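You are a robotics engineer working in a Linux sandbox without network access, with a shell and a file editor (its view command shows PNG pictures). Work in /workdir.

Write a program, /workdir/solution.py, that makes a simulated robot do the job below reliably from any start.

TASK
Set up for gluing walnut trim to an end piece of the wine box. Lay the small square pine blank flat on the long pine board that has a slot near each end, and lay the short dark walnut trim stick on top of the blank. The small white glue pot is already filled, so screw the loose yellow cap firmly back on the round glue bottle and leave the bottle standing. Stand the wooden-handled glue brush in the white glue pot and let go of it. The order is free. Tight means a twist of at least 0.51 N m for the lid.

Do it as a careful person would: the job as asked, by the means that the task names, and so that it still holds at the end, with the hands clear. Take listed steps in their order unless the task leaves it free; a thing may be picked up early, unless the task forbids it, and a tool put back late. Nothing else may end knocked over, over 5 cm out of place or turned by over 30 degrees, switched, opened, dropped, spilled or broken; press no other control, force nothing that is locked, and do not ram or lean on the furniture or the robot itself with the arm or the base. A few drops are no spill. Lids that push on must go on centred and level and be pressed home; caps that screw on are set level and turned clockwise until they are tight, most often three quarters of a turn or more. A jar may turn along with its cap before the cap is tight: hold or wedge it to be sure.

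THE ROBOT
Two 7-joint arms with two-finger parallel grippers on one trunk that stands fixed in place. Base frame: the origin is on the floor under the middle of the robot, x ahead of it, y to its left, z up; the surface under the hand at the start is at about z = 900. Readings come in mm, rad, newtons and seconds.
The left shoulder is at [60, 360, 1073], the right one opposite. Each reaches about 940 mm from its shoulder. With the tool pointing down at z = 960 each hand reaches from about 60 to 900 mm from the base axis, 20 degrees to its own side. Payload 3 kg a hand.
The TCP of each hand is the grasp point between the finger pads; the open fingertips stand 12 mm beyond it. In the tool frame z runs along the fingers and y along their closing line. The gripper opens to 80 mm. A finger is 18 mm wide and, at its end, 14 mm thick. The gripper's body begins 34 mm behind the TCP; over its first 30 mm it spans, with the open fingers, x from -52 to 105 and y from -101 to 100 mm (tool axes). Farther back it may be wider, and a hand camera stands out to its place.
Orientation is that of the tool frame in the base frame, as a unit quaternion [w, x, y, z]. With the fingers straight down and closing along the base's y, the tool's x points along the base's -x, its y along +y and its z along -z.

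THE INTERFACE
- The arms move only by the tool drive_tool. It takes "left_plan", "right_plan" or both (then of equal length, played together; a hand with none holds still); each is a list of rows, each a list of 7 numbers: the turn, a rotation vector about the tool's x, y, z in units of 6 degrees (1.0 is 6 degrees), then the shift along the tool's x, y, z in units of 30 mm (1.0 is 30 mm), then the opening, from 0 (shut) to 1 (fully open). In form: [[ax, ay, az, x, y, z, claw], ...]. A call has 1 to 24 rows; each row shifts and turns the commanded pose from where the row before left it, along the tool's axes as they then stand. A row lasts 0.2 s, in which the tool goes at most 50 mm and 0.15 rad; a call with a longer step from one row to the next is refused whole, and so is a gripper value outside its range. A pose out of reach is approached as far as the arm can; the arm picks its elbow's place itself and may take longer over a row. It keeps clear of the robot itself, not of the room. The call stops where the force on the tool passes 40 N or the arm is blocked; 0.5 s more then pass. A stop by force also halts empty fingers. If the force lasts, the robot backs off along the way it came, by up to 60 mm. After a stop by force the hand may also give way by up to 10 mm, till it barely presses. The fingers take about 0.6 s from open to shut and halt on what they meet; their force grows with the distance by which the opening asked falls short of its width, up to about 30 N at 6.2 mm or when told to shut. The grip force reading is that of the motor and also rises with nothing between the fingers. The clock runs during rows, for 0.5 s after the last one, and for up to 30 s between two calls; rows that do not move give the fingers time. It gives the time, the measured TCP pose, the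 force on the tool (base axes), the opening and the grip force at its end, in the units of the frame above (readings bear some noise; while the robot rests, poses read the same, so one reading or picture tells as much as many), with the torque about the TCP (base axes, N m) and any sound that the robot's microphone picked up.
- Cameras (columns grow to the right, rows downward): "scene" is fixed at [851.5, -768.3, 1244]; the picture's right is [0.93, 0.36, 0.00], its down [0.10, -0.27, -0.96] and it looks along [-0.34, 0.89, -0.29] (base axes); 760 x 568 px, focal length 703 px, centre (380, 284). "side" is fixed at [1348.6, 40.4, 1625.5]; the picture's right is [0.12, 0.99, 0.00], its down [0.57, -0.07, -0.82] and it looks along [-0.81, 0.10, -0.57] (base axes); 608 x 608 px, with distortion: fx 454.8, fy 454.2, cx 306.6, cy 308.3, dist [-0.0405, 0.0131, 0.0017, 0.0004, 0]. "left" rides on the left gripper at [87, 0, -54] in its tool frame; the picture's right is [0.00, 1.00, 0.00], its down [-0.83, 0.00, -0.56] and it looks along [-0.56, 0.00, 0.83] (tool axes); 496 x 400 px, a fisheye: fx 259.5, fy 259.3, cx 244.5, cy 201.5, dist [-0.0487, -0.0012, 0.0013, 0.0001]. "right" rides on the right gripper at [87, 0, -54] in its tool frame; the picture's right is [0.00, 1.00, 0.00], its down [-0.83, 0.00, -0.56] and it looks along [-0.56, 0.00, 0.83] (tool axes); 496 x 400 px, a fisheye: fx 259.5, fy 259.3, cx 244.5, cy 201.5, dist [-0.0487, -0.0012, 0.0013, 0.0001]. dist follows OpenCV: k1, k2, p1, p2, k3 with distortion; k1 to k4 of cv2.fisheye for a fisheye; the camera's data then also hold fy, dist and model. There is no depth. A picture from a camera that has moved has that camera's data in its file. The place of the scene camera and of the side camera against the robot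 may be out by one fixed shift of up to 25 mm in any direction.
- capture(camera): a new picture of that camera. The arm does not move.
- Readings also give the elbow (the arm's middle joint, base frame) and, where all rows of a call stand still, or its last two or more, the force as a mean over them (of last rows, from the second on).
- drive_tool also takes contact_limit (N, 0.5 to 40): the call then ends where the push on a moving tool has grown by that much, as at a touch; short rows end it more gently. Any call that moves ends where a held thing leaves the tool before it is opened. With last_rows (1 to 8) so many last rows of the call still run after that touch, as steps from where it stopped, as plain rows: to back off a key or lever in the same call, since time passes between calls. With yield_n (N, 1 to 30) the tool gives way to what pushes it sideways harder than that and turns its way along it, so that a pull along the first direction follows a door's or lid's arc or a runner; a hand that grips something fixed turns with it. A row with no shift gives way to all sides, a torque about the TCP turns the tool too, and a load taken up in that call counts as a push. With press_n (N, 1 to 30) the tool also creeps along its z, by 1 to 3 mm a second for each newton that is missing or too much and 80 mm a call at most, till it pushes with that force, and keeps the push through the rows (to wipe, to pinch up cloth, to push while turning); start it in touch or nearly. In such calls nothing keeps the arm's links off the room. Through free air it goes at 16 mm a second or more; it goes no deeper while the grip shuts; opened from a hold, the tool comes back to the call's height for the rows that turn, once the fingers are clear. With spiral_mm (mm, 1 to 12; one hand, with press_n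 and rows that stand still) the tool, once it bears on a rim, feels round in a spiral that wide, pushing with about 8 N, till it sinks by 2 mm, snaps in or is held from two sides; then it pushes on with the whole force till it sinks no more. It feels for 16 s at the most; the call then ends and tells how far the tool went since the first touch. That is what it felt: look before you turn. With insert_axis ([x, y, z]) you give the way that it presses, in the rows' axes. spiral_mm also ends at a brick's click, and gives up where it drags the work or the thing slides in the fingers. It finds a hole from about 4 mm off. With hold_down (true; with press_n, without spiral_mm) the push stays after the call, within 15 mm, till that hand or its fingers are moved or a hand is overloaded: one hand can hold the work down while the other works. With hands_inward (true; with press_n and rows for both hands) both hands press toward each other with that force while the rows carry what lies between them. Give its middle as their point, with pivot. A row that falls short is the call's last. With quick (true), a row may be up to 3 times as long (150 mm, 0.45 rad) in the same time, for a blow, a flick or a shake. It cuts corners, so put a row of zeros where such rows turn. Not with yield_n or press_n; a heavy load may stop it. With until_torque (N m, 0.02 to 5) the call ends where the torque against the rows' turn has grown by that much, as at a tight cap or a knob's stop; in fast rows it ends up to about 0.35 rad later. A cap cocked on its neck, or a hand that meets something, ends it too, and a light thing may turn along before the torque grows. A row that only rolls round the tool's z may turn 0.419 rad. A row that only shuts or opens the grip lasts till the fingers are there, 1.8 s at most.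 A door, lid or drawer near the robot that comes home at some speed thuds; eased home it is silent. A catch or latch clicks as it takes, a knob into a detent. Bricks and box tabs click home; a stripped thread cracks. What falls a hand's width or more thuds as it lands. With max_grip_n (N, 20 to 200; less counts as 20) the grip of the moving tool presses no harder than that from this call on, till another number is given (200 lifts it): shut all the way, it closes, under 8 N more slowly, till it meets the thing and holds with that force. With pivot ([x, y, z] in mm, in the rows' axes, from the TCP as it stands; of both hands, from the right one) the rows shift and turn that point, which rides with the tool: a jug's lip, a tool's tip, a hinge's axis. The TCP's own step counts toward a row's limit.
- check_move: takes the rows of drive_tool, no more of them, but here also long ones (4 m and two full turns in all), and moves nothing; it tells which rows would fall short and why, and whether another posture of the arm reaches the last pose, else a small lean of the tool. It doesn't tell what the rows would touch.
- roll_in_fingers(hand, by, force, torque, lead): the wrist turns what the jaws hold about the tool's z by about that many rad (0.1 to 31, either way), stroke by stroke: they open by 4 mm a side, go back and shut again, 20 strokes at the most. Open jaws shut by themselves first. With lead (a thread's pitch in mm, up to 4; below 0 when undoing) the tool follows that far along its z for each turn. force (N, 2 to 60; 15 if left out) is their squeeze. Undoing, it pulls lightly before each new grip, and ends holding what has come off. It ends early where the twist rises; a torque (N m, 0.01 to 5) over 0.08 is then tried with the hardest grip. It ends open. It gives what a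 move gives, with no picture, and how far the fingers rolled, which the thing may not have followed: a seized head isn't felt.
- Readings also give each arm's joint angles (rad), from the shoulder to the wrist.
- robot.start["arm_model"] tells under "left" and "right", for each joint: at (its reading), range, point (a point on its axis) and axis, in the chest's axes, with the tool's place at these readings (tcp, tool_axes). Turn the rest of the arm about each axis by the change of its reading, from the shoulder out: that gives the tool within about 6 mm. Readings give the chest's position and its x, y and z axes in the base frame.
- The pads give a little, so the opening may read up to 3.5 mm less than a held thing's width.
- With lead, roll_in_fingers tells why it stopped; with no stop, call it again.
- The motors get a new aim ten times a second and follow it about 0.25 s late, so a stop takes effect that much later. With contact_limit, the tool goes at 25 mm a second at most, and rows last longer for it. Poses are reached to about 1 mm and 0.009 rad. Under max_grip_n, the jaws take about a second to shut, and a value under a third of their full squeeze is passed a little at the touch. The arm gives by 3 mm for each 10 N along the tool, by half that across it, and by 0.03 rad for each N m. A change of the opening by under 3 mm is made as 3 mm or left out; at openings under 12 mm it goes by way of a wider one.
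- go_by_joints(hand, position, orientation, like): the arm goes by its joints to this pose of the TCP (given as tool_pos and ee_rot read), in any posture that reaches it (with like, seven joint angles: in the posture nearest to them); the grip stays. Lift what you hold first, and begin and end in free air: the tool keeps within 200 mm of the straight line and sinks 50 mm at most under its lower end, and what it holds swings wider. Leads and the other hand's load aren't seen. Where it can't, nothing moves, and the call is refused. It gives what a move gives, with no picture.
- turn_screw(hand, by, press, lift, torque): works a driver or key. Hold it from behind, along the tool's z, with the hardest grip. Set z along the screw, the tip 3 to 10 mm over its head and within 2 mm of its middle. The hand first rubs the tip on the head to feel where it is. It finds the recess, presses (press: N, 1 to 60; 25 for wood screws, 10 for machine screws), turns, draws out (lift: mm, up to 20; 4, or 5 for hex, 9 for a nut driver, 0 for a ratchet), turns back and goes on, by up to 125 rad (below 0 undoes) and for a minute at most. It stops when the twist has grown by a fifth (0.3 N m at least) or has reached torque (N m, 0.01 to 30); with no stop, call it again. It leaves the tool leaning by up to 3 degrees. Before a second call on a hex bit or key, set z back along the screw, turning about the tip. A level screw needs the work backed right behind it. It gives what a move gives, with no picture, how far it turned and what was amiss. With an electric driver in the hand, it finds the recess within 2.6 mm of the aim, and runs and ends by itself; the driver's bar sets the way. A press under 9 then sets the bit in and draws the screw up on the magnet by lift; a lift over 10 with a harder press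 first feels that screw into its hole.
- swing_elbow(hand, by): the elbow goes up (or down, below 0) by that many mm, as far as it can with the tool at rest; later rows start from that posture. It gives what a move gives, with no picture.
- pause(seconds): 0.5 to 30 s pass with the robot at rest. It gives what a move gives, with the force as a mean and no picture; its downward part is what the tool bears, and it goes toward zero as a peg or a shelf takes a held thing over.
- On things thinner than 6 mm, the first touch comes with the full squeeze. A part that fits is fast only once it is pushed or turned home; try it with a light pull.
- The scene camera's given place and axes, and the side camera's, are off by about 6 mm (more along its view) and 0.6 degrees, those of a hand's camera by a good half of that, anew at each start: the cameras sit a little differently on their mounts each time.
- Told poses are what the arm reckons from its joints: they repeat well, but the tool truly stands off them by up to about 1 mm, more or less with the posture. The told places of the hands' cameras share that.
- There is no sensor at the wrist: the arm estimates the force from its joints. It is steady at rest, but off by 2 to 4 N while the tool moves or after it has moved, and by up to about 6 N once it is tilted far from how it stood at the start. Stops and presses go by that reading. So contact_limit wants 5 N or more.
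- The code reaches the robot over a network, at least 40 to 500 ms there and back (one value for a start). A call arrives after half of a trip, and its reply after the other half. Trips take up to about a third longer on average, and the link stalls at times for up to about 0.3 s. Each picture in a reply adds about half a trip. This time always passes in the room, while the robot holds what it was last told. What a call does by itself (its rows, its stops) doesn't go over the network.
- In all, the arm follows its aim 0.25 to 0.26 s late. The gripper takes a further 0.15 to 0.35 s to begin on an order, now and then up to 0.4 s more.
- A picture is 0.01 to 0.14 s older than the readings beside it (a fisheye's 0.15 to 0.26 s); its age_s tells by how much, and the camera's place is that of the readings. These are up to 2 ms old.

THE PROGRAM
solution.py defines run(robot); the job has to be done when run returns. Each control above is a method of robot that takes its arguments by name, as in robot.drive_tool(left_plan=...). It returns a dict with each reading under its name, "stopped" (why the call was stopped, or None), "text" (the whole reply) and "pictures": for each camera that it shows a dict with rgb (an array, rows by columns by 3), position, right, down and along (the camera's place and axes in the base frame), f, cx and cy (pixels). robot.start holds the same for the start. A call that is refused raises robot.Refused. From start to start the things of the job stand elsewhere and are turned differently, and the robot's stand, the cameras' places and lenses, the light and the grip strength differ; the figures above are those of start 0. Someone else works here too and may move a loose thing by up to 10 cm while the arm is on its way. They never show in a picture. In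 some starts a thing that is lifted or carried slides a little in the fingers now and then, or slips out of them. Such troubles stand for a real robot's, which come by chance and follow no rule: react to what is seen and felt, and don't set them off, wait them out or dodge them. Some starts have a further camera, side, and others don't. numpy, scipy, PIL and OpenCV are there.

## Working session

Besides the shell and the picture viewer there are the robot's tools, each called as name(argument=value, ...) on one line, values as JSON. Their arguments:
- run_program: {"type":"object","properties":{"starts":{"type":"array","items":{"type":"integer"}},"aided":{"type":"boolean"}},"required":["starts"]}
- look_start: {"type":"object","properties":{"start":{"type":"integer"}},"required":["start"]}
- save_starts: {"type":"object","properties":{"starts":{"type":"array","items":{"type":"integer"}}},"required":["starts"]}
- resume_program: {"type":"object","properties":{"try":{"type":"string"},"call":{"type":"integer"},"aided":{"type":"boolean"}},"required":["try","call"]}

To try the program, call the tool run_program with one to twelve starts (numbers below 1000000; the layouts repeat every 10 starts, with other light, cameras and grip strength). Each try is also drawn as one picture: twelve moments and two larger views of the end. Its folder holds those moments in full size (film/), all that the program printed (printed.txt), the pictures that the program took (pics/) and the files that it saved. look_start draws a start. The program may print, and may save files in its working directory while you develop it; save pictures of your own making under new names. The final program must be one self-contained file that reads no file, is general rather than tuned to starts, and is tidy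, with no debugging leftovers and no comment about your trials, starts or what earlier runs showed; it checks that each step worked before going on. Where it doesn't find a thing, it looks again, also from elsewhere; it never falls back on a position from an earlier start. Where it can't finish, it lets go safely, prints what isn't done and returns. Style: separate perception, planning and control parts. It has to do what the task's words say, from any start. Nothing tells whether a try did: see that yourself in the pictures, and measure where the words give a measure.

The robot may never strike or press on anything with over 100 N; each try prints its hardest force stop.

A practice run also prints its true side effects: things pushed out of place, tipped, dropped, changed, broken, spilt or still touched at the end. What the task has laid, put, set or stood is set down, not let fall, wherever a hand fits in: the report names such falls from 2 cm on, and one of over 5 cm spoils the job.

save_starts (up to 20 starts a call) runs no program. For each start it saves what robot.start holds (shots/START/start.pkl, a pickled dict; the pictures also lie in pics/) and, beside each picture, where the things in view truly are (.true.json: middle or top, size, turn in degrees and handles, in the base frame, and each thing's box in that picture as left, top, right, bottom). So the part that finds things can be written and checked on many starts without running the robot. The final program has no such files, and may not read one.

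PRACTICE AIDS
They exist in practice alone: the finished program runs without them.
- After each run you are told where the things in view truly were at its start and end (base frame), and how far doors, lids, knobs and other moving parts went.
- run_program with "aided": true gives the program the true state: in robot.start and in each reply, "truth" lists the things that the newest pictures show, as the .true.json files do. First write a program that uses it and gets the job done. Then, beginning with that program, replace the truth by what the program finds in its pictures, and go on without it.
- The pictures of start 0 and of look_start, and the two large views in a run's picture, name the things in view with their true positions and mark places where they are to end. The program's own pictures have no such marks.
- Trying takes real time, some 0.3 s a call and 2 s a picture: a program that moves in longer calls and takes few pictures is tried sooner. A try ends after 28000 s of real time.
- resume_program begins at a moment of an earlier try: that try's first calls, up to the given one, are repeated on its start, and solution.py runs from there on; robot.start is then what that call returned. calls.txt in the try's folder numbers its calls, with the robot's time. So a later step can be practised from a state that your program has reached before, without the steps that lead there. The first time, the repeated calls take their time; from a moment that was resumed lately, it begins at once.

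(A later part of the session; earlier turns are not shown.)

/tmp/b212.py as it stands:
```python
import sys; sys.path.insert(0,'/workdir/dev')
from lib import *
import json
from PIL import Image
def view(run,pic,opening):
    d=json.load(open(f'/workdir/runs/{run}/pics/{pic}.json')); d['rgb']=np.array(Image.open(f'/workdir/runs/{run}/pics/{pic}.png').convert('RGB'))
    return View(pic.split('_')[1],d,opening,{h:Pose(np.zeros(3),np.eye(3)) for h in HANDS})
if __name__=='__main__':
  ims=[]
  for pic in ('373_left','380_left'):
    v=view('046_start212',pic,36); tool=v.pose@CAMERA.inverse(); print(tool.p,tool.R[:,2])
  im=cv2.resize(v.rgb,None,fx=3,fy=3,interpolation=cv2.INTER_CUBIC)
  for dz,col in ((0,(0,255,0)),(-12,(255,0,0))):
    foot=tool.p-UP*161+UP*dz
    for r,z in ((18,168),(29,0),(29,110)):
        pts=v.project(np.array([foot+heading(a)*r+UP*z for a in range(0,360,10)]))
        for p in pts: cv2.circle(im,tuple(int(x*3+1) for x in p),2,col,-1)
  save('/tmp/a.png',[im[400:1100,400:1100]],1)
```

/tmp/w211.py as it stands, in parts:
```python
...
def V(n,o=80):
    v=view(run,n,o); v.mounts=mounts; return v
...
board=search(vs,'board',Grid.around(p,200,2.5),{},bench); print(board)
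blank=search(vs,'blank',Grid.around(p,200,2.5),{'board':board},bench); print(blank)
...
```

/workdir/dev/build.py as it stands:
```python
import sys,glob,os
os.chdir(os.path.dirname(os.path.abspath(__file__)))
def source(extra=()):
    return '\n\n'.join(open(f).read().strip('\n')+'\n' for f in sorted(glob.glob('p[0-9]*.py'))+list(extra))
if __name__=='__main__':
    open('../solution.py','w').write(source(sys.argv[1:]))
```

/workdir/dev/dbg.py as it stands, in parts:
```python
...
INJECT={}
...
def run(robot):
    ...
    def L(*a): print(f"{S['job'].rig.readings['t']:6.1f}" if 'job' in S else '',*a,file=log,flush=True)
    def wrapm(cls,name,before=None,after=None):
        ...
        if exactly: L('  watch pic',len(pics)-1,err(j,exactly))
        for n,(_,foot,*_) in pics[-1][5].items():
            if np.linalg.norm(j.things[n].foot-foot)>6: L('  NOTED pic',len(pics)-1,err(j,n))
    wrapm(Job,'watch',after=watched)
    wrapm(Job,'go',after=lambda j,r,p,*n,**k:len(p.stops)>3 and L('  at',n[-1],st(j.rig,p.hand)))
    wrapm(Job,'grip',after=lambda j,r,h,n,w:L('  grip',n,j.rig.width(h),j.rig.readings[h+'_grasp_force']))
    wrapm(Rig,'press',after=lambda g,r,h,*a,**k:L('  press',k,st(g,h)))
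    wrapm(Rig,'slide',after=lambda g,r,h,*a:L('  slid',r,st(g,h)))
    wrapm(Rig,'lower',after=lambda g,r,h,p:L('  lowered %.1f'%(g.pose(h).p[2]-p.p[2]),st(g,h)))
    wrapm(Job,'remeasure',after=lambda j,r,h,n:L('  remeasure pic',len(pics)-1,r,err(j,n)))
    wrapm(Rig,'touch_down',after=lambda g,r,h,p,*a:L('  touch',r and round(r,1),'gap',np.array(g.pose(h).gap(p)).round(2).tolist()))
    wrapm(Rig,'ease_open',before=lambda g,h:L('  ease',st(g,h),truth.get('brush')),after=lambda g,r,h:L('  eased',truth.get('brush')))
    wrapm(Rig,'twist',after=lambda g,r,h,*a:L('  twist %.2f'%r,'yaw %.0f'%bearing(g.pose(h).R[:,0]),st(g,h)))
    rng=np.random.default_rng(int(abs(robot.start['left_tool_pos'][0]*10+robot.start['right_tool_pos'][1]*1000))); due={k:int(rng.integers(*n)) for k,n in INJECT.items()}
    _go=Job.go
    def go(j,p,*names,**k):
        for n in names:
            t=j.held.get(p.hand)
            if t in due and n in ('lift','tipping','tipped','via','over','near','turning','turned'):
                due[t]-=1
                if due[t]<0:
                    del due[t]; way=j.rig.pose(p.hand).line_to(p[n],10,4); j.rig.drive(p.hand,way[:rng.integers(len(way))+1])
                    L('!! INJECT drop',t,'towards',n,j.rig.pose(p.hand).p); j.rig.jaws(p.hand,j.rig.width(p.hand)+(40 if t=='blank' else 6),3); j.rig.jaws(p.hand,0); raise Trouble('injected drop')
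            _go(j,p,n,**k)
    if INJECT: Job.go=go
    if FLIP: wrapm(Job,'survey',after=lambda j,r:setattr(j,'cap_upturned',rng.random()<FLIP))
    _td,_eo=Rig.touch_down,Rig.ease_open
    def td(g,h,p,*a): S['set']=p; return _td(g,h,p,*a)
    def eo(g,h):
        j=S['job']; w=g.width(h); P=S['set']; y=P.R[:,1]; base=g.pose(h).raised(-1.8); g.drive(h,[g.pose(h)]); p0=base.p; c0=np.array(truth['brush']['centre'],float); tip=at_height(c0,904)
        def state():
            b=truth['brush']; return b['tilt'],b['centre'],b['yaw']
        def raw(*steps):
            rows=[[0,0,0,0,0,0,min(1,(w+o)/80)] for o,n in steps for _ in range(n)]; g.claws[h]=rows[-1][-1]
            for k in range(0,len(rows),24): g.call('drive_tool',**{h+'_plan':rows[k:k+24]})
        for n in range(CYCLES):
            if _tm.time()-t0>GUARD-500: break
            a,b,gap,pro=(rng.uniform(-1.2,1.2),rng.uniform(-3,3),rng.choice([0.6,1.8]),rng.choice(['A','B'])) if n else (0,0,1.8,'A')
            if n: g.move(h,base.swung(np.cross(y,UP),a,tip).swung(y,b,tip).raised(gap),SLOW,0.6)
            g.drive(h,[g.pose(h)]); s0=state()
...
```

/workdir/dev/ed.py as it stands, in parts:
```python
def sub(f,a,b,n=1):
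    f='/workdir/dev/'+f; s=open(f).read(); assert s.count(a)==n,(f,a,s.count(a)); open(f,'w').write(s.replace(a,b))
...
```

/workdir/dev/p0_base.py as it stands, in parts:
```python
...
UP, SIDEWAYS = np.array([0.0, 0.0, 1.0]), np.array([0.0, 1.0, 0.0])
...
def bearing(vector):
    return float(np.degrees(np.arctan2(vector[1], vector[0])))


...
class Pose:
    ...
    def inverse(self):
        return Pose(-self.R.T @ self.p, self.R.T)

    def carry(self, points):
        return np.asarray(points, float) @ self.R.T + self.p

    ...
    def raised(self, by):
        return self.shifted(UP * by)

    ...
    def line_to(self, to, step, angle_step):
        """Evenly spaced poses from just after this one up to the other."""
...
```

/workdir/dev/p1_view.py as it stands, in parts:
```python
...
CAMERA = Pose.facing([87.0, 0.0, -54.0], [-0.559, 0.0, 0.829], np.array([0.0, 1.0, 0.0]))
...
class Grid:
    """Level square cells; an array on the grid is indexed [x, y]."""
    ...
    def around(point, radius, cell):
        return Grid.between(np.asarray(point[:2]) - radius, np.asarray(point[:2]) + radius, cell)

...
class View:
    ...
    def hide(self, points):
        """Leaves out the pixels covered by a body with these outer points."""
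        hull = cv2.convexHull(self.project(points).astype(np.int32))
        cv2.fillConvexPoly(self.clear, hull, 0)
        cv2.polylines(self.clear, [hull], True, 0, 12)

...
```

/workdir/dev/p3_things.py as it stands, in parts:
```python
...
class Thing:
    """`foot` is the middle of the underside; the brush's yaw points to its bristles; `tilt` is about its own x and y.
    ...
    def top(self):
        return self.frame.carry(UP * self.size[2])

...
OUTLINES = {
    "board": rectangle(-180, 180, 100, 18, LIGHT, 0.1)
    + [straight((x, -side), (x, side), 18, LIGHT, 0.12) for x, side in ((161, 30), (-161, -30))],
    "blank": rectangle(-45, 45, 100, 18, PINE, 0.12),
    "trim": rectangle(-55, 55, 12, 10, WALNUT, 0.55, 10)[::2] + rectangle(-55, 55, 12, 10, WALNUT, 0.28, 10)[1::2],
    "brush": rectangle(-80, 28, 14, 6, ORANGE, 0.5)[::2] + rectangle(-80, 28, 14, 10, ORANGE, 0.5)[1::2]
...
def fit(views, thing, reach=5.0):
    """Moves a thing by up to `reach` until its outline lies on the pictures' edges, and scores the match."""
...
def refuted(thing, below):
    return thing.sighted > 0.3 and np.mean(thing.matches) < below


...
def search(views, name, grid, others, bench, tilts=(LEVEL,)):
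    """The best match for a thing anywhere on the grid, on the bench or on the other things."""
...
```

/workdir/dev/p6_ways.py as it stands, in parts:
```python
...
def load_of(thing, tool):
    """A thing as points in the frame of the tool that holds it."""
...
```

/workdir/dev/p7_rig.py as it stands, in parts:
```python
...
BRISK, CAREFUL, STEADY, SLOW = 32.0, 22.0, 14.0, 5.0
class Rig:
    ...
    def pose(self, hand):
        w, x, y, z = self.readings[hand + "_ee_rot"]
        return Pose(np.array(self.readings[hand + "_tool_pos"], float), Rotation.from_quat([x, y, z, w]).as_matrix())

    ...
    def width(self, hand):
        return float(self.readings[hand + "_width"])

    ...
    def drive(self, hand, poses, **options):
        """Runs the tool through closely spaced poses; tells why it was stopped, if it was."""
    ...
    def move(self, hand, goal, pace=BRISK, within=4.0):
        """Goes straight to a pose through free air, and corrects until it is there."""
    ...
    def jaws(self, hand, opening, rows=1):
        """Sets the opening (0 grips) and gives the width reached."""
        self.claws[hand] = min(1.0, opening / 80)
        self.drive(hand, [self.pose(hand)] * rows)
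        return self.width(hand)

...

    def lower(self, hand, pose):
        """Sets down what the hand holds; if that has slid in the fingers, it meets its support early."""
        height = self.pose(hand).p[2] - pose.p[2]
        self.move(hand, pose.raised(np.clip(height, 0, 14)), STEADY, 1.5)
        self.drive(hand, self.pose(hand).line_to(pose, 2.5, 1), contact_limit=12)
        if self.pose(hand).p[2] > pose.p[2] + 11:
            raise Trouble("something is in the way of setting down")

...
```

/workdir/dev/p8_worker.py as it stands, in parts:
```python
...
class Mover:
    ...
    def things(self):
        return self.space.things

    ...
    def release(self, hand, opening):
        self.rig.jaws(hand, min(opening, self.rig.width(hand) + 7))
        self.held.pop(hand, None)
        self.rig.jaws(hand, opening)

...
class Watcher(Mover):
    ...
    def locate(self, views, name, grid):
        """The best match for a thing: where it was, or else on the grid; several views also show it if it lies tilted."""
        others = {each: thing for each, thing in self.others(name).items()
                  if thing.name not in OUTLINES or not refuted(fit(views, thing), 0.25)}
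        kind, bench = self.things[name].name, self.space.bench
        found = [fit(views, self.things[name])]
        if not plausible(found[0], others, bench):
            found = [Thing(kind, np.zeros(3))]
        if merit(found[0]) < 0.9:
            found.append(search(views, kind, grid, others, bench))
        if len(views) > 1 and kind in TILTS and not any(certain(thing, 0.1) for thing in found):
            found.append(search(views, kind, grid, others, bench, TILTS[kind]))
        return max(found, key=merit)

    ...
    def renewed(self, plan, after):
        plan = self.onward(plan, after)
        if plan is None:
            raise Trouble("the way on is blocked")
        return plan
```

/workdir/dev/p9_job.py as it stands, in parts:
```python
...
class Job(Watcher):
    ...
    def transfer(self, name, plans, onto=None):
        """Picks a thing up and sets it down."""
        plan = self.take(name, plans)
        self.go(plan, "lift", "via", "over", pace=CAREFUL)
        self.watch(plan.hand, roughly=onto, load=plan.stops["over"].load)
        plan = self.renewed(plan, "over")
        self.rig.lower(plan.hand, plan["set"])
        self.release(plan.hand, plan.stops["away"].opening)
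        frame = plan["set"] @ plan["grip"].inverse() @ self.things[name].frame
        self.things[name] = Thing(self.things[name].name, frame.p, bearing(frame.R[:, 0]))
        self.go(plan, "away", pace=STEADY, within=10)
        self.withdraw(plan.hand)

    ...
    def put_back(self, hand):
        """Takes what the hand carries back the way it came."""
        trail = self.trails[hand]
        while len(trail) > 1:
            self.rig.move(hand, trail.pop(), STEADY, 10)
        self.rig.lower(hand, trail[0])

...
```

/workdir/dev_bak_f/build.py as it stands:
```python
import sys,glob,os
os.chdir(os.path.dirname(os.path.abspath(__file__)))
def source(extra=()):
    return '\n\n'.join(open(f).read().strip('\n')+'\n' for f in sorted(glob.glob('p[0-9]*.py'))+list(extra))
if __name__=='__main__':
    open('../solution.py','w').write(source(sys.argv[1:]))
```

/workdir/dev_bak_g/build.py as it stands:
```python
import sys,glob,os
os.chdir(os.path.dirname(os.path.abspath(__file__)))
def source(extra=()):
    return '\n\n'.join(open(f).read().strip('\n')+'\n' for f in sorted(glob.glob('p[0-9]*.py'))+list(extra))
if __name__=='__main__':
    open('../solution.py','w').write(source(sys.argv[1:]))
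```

View /tmp/a.png

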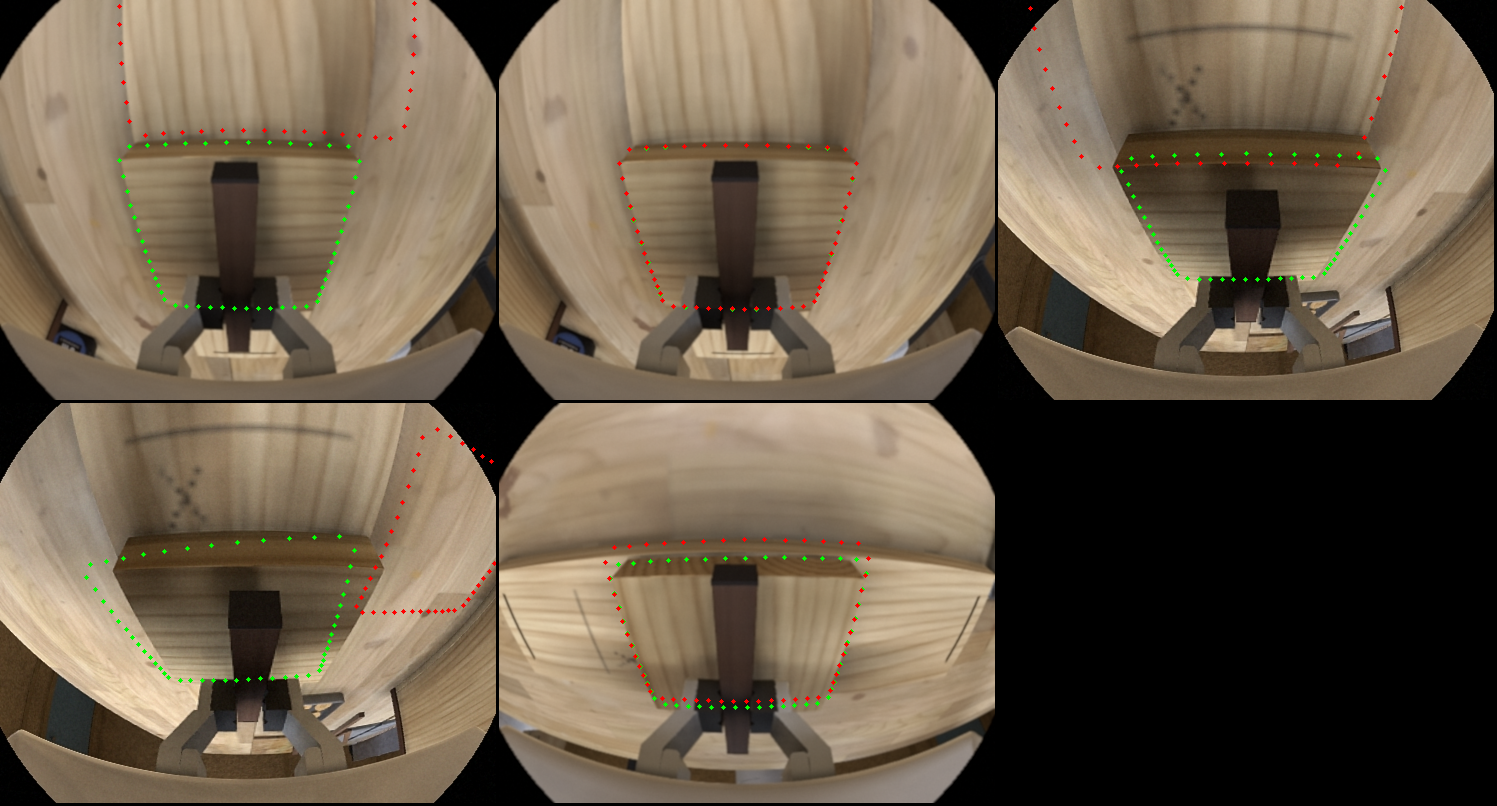

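```bash
cd /workdir/dev; cat >> /tmp/w211.py <<'E'
print()
for n in ('478_right','551_right','627_left','705_left','788_right'):
    v=V(n,12); tool=v.told@CAMERA.inverse()
    trim=Thing('trim',blank.top+UP*14,bearing(tool.R[:,0])); v.hide(tool.carry(load_of(trim,tool)[:,:3]))
    b=fit([v],board); e=search([v],'blank',Grid.around(blank.foot,140,2.5),{},bench)
    eb=search([v],'board',Grid.around(board.foot,140,2.5),{},bench)
    print(n,'board',np.round(b.matches,2).tolist(),refuted(b,.25),'| else',e.foot-blank.foot,round(e.yaw-blank.yaw),np.round(e.matches,2).tolist(),round(e.score,2),'| board else',round(eb.score,2),eb.sighted)
E
OMP_NUM_THREADS=1 python3 /tmp/w211.py | tail -5; grep -h "TROUBLE in watch" ../runs/04[345]_*/log.txt | sed 's/.*watch//; s/pic.*//' | sort | uniq -c; grep -B7 -A8 "TROUBLE in watch the blank" ../runs/045_start111/log.txt | cut -c1-170 | tail -40
```

```text
478_right board [0.1, -0.16] True | else [ -4.1 -97.8 -18. ] 90 [1.0, 0.98, 0.89] 0.92 | board else 0.62 0.5
551_right board [0.11, -0.09] True | else [ -4.2 -98.4 -18. ] 90 [1.0, 0.96, 0.88] 0.91 | board else 0.58 0.5
627_left board [0.12, -0.12] True | else [ -2.5  99.6 -18. ] 91 [1.0, 1.0, 0.96] 0.97 | board else 0.24 0.6666666666666666
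705_left board [0.13, -0.26] True | else [ -2.1  98.1 -18. ] 90 [1.0, 1.0, 0.96] 0.97 | board else 0.3 0.6666666666666666
788_right board [0.84, 0.93, 0.15, 0.99, 1.0, 1.0] False | else [ -3.9 134.1 -18. ] 90 [1.0, 0.43, 0.59, 0.76] 0.56 | board else 0.16 0.5
      9  the blank is not where it was 
      1  the brush is not where it was 
      1  the cap is not where it was 
      1  the pot is not where it was 
 894.8   begin right c4.5 moving  (0, 0, 23.0, 0) 
 899.1   at hover p=[ 401.8 -412.3  988. ] w=79.4 F=[-1.1, -0.8, 1.8]
 900.5   watch pic 59 trim [ 402.4 -411.6  900. ] 87 s1.00 err [-0.6  0.4] 0
 904.7   at above p=[ 402.4 -411.6  944. ] w=22.8 F=[-1.6, 0.7, 1.2]
 909.1   at grip p=[ 402.5 -411.4  913.1] w=22.8 F=[-1.2, -0.9, 1.0]
 910.7   grip trim 10.8 44.8
 915.3   at over p=[ 480.9 -311.3  962.9] w=10.8 F=[-0.3, -2.5, 0.4]
 916.7 !! TROUBLE in watch the blank is not where it was pic 61 call 412
 916.7 == let_go [] call 412 pic 62 real 1321
 929.2   lowered -0.2 p=[ 402.7 -412.1  913. ] w=10.8 F=[-1.6, -0.6, 1.6]
 932.1    truth trim [403.0, -413.0, 905.0] 87.0 0
 938.4 == check [] call 424 pic 62 real 1332
 938.4 == inspect ['board', 'blank'] call 424 pic 62 real 1332
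 983.2    board [ 479.5 -312.   900. ] 90 s0.96 err [-0.5 -0. ] -0 
 983.2    blank [ 482.  -311.5  918. ] 0 s1.00 err [0.  0.5] 0 
 983.2 == inspect ['trim'] call 449 pic 68 real 1357
```

```bash
cd /workdir; grep -H "INHAND" runs/04[345]_*/log.txt | grep -v "INHAND brush" | sed 's/runs\///; s/\/log.txt//' | cut -c1-150 | awk '{c[$1" "$4]++; if(c[$1" "$4]<=2) print}' | head -70; grep -h "lowered" runs/04[345]_*/log.txt | awk '{print int($3+0.5)}' | sort -n | uniq -c
```

```text
043_start80: 361.6    INHAND cap moved [-76.1  42.4 205.4] tilt off -179.4 [619.0, 20.0, 910.0] 144.0 180
043_start80: 521.7    INHAND cap moved [ 0.2 -0.4  0.1] tilt off -179.7 [528.0, 156.0, 1117.0] -171.0 180
043_start80:1120.4    INHAND cap moved [-0.9  0.  -0.4] tilt off -179.9 [489.0, 154.0, 1116.0] -126.0 180
043_start80:1384.5    INHAND blank moved [-5.1 96.5 23.9] tilt off 30.9 [697.0, -16.0, 920.0] -30.0 14
043_start81: 375.7    INHAND cap moved [ -0.8  11.  186.8] tilt off -179.4 [406.0, -33.0, 910.0] -12.0 180
043_start81: 526.3    INHAND cap moved [-0.4 -0.7 -0.3] tilt off -179.6 [407.0, 49.0, 1117.0] -12.0 180
043_start81:1143.4    INHAND cap moved [-0.4  0.5 -0.3] tilt off -179.5 [407.0, 48.0, 1116.0] -13.0 180
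043_start81:1349.7    INHAND cap moved [0.4 0.2 0. ] tilt off -178.3 [493.0, 99.0, 1116.0] 77.0 179
043_start81:1354.1    INHAND cap moved [-0.3 -0.4 -0.3] tilt off -179.9 [450.0, 73.0, 1088.0] 77.0 180
043_start81:1396.7    INHAND cap moved [ 0.8  0.5 -0.1] tilt off -178.2 [449.0, 71.0, 1085.0] 77.0 179
043_start81:1401.6    INHAND cap moved [-0.7  0.2 -0.1] tilt off -179.8 [407.0, -31.0, 1117.0] -13.0 180
043_start81:1520.3    INHAND blank moved [ -0.3 -14.9  -0.5] tilt off 6.3 [239.0, -188.0, 913.0] -15.0 5
043_start81:1521.8    INHAND blank moved [ 0.  14.9  1.3] tilt off -0.6 [243.0, -189.0, 927.0] -15.0 12
043_start81:1639.2    INHAND blank moved [-0.5 -0.7 -0.3] tilt off 2.0 [483.0, -313.0, 954.0] 0.0 40
043_start81:1723.1    INHAND trim moved [ 1.7 73.8 50.5] tilt off -180.0 [352.0, -382.0, 905.0] 95.0 180
043_start81:2174.9    INHAND cap moved [-0.3  0.2  0.1] tilt off -180.0 [408.0, 49.0, 1117.0] -14.0 180
043_start81:2220.3    INHAND cap moved [ 0.1 -0.4  0.9] tilt off -178.2 [450.0, 71.0, 1083.0] -14.0 179
043_start81:2223.9    INHAND cap moved [-0.3  0.3 -0.1] tilt off -179.8 [407.0, -31.0, 1117.0] -14.0 180
043_start81:2386.7    INHAND cap moved [0.7 0.4 0.5] tilt off -179.9 [408.0, 49.0, 1116.0] -14.0 180
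043_start81:2602.5    INHAND cap moved [-0.4 -0.8  0.7] tilt off -180.0 [408.0, 49.0, 1116.0] -14.0 180
043_start81:2795.1    INHAND cap moved [ 0.  -0.5  0.3] tilt off -179.8 [437.0, 25.0, 1117.0] 31.0 180
043_start81:2997.0    INHAND cap moved [-0.   0.2  0.1] tilt off -179.6 [461.0, 121.0, 1115.0] 120.0 180
043_start81:3198.0    INHAND cap moved [0.8 0.1 0.9] tilt off -179.7 [492.0, 97.0, 1115.0] 76.0 180
043_start81:3358.5    INHAND trim moved [ 0.2 -0.2  0.3] tilt off -180.0 [417.0, -348.0, 955.0] 92.0 180
043_start81:3585.0    INHAND cap moved [ 0.5 -0.1 -0. ] tilt off -179.8 [490.0, 96.0, 1117.0] 77.0 180
043_start81:3793.3    INHAND cap moved [ 0.5  0.1 -0.3] tilt off -179.6 [490.0, 97.0, 1115.0] 78.0 180
043_start81:3978.3    INHAND cap moved [ 0.7  0.6 -0. ] tilt off -179.4 [491.0, 97.0, 1117.0] 78.0 180
043_start82: 312.6    INHAND trim moved [-0.3  0.2 13.8] tilt off 0.0 [462.0, 321.0, 905.0] -60.0 0
043_start82: 607.1    INHAND blank moved [ -2.7 -35.7  50.8] tilt off -44.9 [418.0, 444.0, 945.0] -4.0 90
043_start82:1000.8    INHAND cap moved [-0.6 71.9 88.7] tilt off -180.0 [166.0, 727.0, 910.0] 164.0 180
043_start82:1143.5    INHAND cap moved [0.6 0.4 0.3] tilt off -180.0 [497.0, 317.0, 1115.0] 165.0 180
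043_start82:1151.0    INHAND cap moved [-1.2  0.3  0. ] tilt off -178.4 [582.0, 188.0, 1079.0] 165.0 179
043_start82:1192.1    INHAND cap moved [ 1.  -0.2  0.4] tilt off -180.0 [622.0, 165.0, 1115.0] 165.0 180
043_start82:1375.6    INHAND cap moved [ 0.3 -0.1  0.1] tilt off -179.9 [491.0, 332.0, 1119.0] 165.0 180
043_start82:1605.9    INHAND cap moved [-0.3  0.5  0. ] tilt off -179.8 [501.0, 336.0, 1118.0] 165.0 180
043_start82:1827.6    INHAND cap moved [-0.2 -0.4 -0.3] tilt off -179.9 [507.0, 343.0, 1115.0] -125.0 180
043_start82:2068.9    INHAND cap moved [-0.5  0.6 -0.8] tilt off -179.5 [505.0, 346.0, 1116.0] -162.0 180
043_start83: 356.0    INHAND cap moved [-44.5   4.6 188.2] tilt off -179.6 [621.0, 68.0, 910.0] -143.0 180
043_start83: 477.9    INHAND cap moved [0.4 0.  0.8] tilt off -179.8 [614.0, 174.0, 1099.0] 177.0 180
043_start83:1076.5    INHAND cap moved [-0.2 -0.1 -0.1] tilt off -179.9 [612.0, 116.0, 1117.0] 120.0 180
043_start83:1125.3    INHAND cap moved [  0.7  -0.7 152.4] tilt off -179.8 [632.0, 247.0, 919.0] 174.0 180
043_start83:1126.8    INHAND cap moved [0.2 0.3 9.4] tilt off -179.8 [632.0, 247.0, 910.0] 174.0 180
043_start83:1265.2    INHAND cap moved [ 1.   0.4 -0.1] tilt off -179.4 [603.0, 55.0, 1116.0] 129.0 180
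043_start83:1484.3    INHAND blank moved [  0.2 -11.   -0.2] tilt off 3.3 [542.0, -42.0, 909.0] 0.0 0
043_start83:1485.8    INHAND blank moved [ 0.1 10.4  1.3] tilt off -0.6 [544.0, -42.0, 919.0] -1.0 4
043_start83:1600.1    INHAND blank moved [ 1.4 -0.1 -0.3] tilt off 1.6 [793.0, 78.0, 954.0] -85.0 40
043_start83:1660.0    INHAND trim moved [ 1.2 -0.6 50.1] tilt off 0.2 [771.0, 47.0, 941.0] 12.0 0
043_start83:2357.7    INHAND cap moved [ 0.4  0.3 -0.7] tilt off -179.6 [619.0, 90.0, 1118.0] -172.0 180
043_start83:2410.8    INHAND cap moved [ 0.2  4.3 16.2] tilt off -179.7 [633.0, 253.0, 910.0] 176.0 180
043_start83:2413.6    INHAND cap moved [ 0.   2.9 -0. ] tilt off -179.7 [633.0, 256.0, 910.0] 176.0 180
043_start83:2555.4    INHAND cap moved [-1.  -0.1 -0.6] tilt off -178.4 [619.0, 91.0, 1116.0] 176.0 179
043_start83:2752.2    INHAND cap moved [-0.2 -0.3 -0.5] tilt off -179.9 [593.0, 134.0, 1116.0] 176.0 180
043_start83:2778.7    INHAND cap moved [-0.4  0.3 -0. ] tilt off -178.3 [566.0, 85.0, 1078.0] 176.0 179
043_start83:2799.9    INHAND cap moved [0.2 0.3 0.3] tilt off -179.8 [593.0, 135.0, 1116.0] 177.0 180
043_start83:2944.9    INHAND cap moved [-0.6  0.1 -0. ] tilt off -178.7 [621.0, 90.0, 1116.0] 178.0 179
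043_start83:3148.4    INHAND cap moved [ 0.3  0.8 -0.3] tilt off -178.6 [555.0, 41.0, 1118.0] -123.0 179
043_start83:3337.5    INHAND cap moved [-0.2 -0.   0.2] tilt off -178.4 [615.0, 116.0, 1116.0] -167.0 179
043_start83:3391.3    INHAND cap moved [ 8.4  0.  26. ] tilt off -179.2 [629.0, 256.0, 910.0] -177.0 180
043_start83:3598.8    INHAND cap moved [-0.9 -0.3  0.2] tilt off -178.4 [620.0, 91.0, 1116.0] -177.0 179
043_start83:3797.9    INHAND cap moved [-0.5  0.6 -0.2] tilt off -179.7 [621.0, 89.0, 1115.0] -178.0 180
043_start83:3984.9    INHAND cap moved [-0.  -0.  -0.6] tilt off -179.8 [613.0, 63.0, 1116.0] 172.0 180
043_start83:4039.8    INHAND cap moved [ 0.5 -0.1  3.4] tilt off -179.7 [630.0, 258.0, 910.0] 175.0 180
043_start83:4170.8    INHAND cap moved [-0.1  0.2 -0.3] tilt off -179.7 [596.0, 43.0, 1117.0] 175.0 180
043_start83:4378.4    INHAND cap moved [-0.7  0.5 -0.5] tilt off -178.9 [597.0, 133.0, 1117.0] 175.0 179
043_start84: 351.0    INHAND cap moved [ -0.4  -0.1 188.7] tilt off 0.3 [595.0, 256.0, 910.0] -86.0 0
043_start84: 823.1    INHAND blank moved [-0.5  0.6  3.1] tilt off 1.3 [454.0, 6.0, 939.0] -75.0 21
043_start84: 826.0    INHAND blank moved [  0.3 -23.9   9.5] tilt off -4.4 [456.0, 7.0, 936.0] -75.0 34
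043_start84:1008.2    INHAND blank moved [-0.4 -1.2  0.1] tilt off 1.9 [660.0, -41.0, 957.0] -88.0 40
043_start84:1070.1    INHAND trim moved [-0.3 -0.  85.3] tilt off 0.2 [534.0, -177.0, 905.0] -157.0 0
043_start85: 385.1    INHAND cap moved [  0.5  -0.2 206.5] tilt off 0.2 [643.0, 116.0, 910.0] -91.0 0
    224 0
     58 1
      7 2
      5 3
      1 4
      2 5
      1 7
      1 8
      1 10
```

```bash
cd /workdir/dev; cat ed.py; python3 - <<'E'
from ed import sub
sub('p7_rig.py','''    def lower(self, hand, pose):
        """Sets down what the hand holds; if that has slid in the fingers, it meets its support early."""
        height = self.pose(hand).p[2] - pose.p[2]
        self.move(hand, pose.raised(np.clip(height, 0, 14)), STEADY, 1.5)
        self.drive(hand, self.pose(hand).line_to(pose, 2.5, 1), contact_limit=12)
        if self.pose(hand).p[2] > pose.p[2] + 11:
''','''    def lower(self, hand, pose, slide=12.0):
        """Sets down what the hand holds; that meets its support early by as much as it may `slide` in the fingers."""
        height = self.pose(hand).p[2] - pose.p[2]
        self.move(hand, pose.raised(np.clip(height, 0, 22)), STEADY, 1.5)
        self.drive(hand, self.pose(hand).line_to(pose, 2.5, 1), contact_limit=12)
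        if self.pose(hand).p[2] > pose.p[2] + slide:
''')
sub('p9_job.py','''        plan = self.renewed(plan, "over")
        self.rig.lower(plan.hand, plan["set"])
        self.release(plan.hand, plan.stops["away"].opening)
        frame =''','''        plan = self.renewed(plan, "over")
        self.rig.lower(plan.hand, plan["set"], slide=self.things[name].top[2] - plan["grip"].p[2] + 15)
        self.release(plan.hand, plan.stops["away"].opening)
        frame =''')
sub('p9_job.py','''        self.rig.lower(hand, trail[0])''','''        self.rig.lower(hand, trail[0], slide=np.inf)''')
sub('p8_worker.py','''        """The best match for a thing: where it was, or else on the grid; several views also show it if it lies tilted."""
        others = {each: thing for each, thing in self.others(name).items()
                  if thing.name not in OUTLINES or not refuted(fit(views, thing), 0.25)}
''','''        """The best match for a thing: where it was, or else on the grid.

        It takes several views to show that it lies tilted, or that another thing has left its place."""
        others = {each: thing for each, thing in self.others(name).items()
                  if len(views) == 1 or thing.name not in OUTLINES or not refuted(fit(views, thing), 0.25)}
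''')
sub('dbg.py',"after=lambda g,r,h,p:L('  lowered","after=lambda g,r,h,p,**k:L('  lowered")
sub('dbg.py',"FLIP=0\n","FLIP=0\nSLIDE={}\n")
sub('dbg.py',"    if INJECT: Job.go=go\n","""    if INJECT: Job.go=go
    slides=dict(SLIDE)
    def slid(j,r,h,n,w):
        P=j.rig.pose(h)
        if n in slides and P.R[2,2]<-0.7 and rng.random()<slides[n][0]:
            d=rng.uniform(*slides.pop(n)[1:]); L('!! INJECT slide',n,round(d,1)); j.rig.jaws(h,j.rig.width(h)+6); j.rig.move(h,P.raised(d),SLOW,0.8); j.rig.jaws(h,0)
    if SLIDE: wrapm(Job,'grip',after=slid)
""")
E
git diff --stat; cat p5_plan.py | sed -n 1,140p
```

```text
def sub(f,a,b,n=1):
    f='/workdir/dev/'+f; s=open(f).read(); assert s.count(a)==n,(f,a,s.count(a)); open(f,'w').write(s.replace(a,b))
def between(f,a,b,new):
    f='/workdir/dev/'+f; s=open(f).read(); i=s.index(a); j=s.index(b,i) if b else len(s); open(f,'w').write(s[:i]+new+s[j:])
# ---------------------------------------------------------------- planning: free space and motions

HAND_HULL = np.array([[0, 62, -68, 48], [0, -62, -68, 48], [-8, 0, -68, 52], [90, 0, -60, 26],
                      [0, 34, -10, 30], [0, -34, -10, 30]], float)
NO_LOAD = np.zeros((0, 4))
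ROOMY, LEEWAY = 30.0, 3.0
KEY_STOPS = ("grip", "touch", "set", "end", "wound")


def distance_field(heights, cell, levels):
    """The distance to the nearest of some columns, over each cell at each level."""
    distances = np.full((len(levels), *heights.shape), 1000, np.float32)
    for first, level in enumerate(levels):
        across = cv2.distanceTransform((heights < level).astype(np.uint8), cv2.DIST_L2, cv2.DIST_MASK_PRECISE)
        for z, layer in zip(levels[first:], distances[first:]):
            np.minimum(layer, np.hypot(np.minimum(across, 1000) * cell, z - level), out=layer)
    return distances


class Space:
    """Distances to the bench, to its clutter and to the things of the job."""

    def __init__(self, bench=None, things=()):
        self.bench, self.things = bench, dict(things)
        if bench is not None:
            cells = bench.grid.points(BENCH)
            along = bench.front.local(cells)[..., 1]
            self.ends = first, last = along[bench.bare].min() + 10, along[bench.bare].max() - 10
            self.clutter = np.where((bench.depth(cells) > 25) & (along > first) & (along < last), bench.heights, BENCH)
            for thing in self.things.values():
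                self.clutter[thing.distance(cells + UP * (thing.foot[2] - BENCH)) < 25] = BENCH
            self.clutter = ndimage.grey_opening(self.clutter * (self.clutter > BENCH + 6), 3)
            parts, count = ndimage.label(self.clutter)
            sizes, marks = (np.bincount(each, minlength=count + 1)[parts] for each in (parts.ravel(), parts[~bench.plain]))
            self.clutter = ndimage.grey_dilation(self.clutter * (sizes > np.where(marks, 20, 400)), 3) + 3
            self.field = distance_field(self.clutter, bench.grid.cell, np.arange(BENCH + 5, TALLEST + 60, 10.0))

    @contextmanager
    def supposing(self, **things):
        """Lets plans be tried as if things stood elsewhere, or were gone."""
        known = self.things
        self.things = {name: thing for name, thing in (known | things).items() if thing is not None}
        try:
            yield
        finally:
            self.things = known

    def to_bench(self, points):
        if self.bench is None:
            return points[..., 2] - TALLEST + ROOMY
        above, before = points[..., 2] - BENCH, -self.bench.depth(points)
        outside = np.hypot(np.maximum(above, 0), np.maximum(before, 0))
        return np.minimum(outside + np.minimum(np.maximum(above, before), 0), points[..., 2] - 745)

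    def to_clutter(self, points):
        if self.bench is None:
            return np.full(points.shape[:-1], np.inf)
        index = np.moveaxis(self.bench.grid.index(points), -1, 0)
        level = (points[..., 2] - BENCH - 5) / 10
        above = np.maximum(level - len(self.field) + 1, 0) * 10
        return ndimage.map_coordinates(self.field, [level, *index], order=1, mode="nearest") - 5 + above

    def room(self, points, radii, touching=()):
        """The least gap between balls and anything that stands on the bench."""
        gaps = self.to_clutter(points)
        for name, thing in self.things.items():
            if name not in touching:
                gaps = np.minimum(gaps, thing.distance(points))
        return (gaps - radii).min(-1)


@dataclass(frozen=True)
class Balls:
    """An obstacle of rows (x, y, z, radius)."""
    rows: np.ndarray

    def distance(self, points):
        return (np.linalg.norm(points[..., None, :] - self.rows[:, :3], axis=-1) - self.rows[:, 3]).min(-1)


@dataclass(frozen=True)
class Stop:
    """A pose that the tool goes to in a straight line, with this opening, this load and these contacts allowed."""
    pose: Pose
    opening: float = 80.0
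    touching: tuple = ()
    load: np.ndarray = field(default_factory=lambda: NO_LOAD)


@dataclass(frozen=True)
class Plan:
    """One way of doing a step. `draft` gives its named stops from the things' places as then known, or None.

    `detours` are further arguments for the draft, each with its cost, that change only the way between the key stops."""
    hand: str
    draft: partial
    cost: float = 0.0
    detours: tuple = ()
    stops: dict = None
    postures: dict = None

    def __getitem__(self, name):
        return self.stops[name].pose


def placed(balls, places, axes):
    return balls[:, :3] @ axes.transpose(0, 2, 1) + places[:, None]


def stacked(poses):
    return np.array([pose.p for pose in poses]), np.array([pose.R for pose in poses])


class Planner:
    """Tries plans against the arms' reach and the space, and finds routes between postures.

    Up to `whim` is added to each plan's cost by chance, so that a way that has failed is not taken over and over."""

    def __init__(self, arms):
        self.arms, self.space = arms, Space()
        self.random, self.whim = np.random.default_rng(0), 0.0

    def body(self, hand, posture):
        """The whole arm as balls."""
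        arm = self.arms[hand]
        frames = arm.frames(posture[None])
        centres = np.vstack([arm.link_centres(*frames)[0], placed(HAND_HULL, *arm.tools(*frames))[0]])
        return np.column_stack([centres, np.concatenate([arm.balls[:, 3], HAND_HULL[:, 3]])])

    def tool_room(self, places, axes, stop):
        """For each pose, the gap of the hand and its load to the things, and the hand's gap to the bench."""
        hand = hand_balls(stop.opening)
        balls = np.vstack([hand, stop.load])
        points = placed(balls, places, axes)
        to_bench = (self.space.to_bench(points[:, :len(hand)]) - hand[:, 3]).min(1)
        return self.space.room(points, balls[:, 3], stop.touching), to_bench

    def arm_room(self, hand, postures, others):
        """For each posture, the arm's spare gap to the space, to its own base and to the balls `others`."""
        arm = self.arms[hand]bash: git: command not found
```

```bash
cd /workdir/dev; python3 build.py dbg.py; echo "SLIDE=dict(bottle=(0.75,10,16),cap=(0.4,4,12),trim=(0.3,3,6))" >> ../solution.py; cd ..; python3 -c "import solution"
```

```text
(no output)
```

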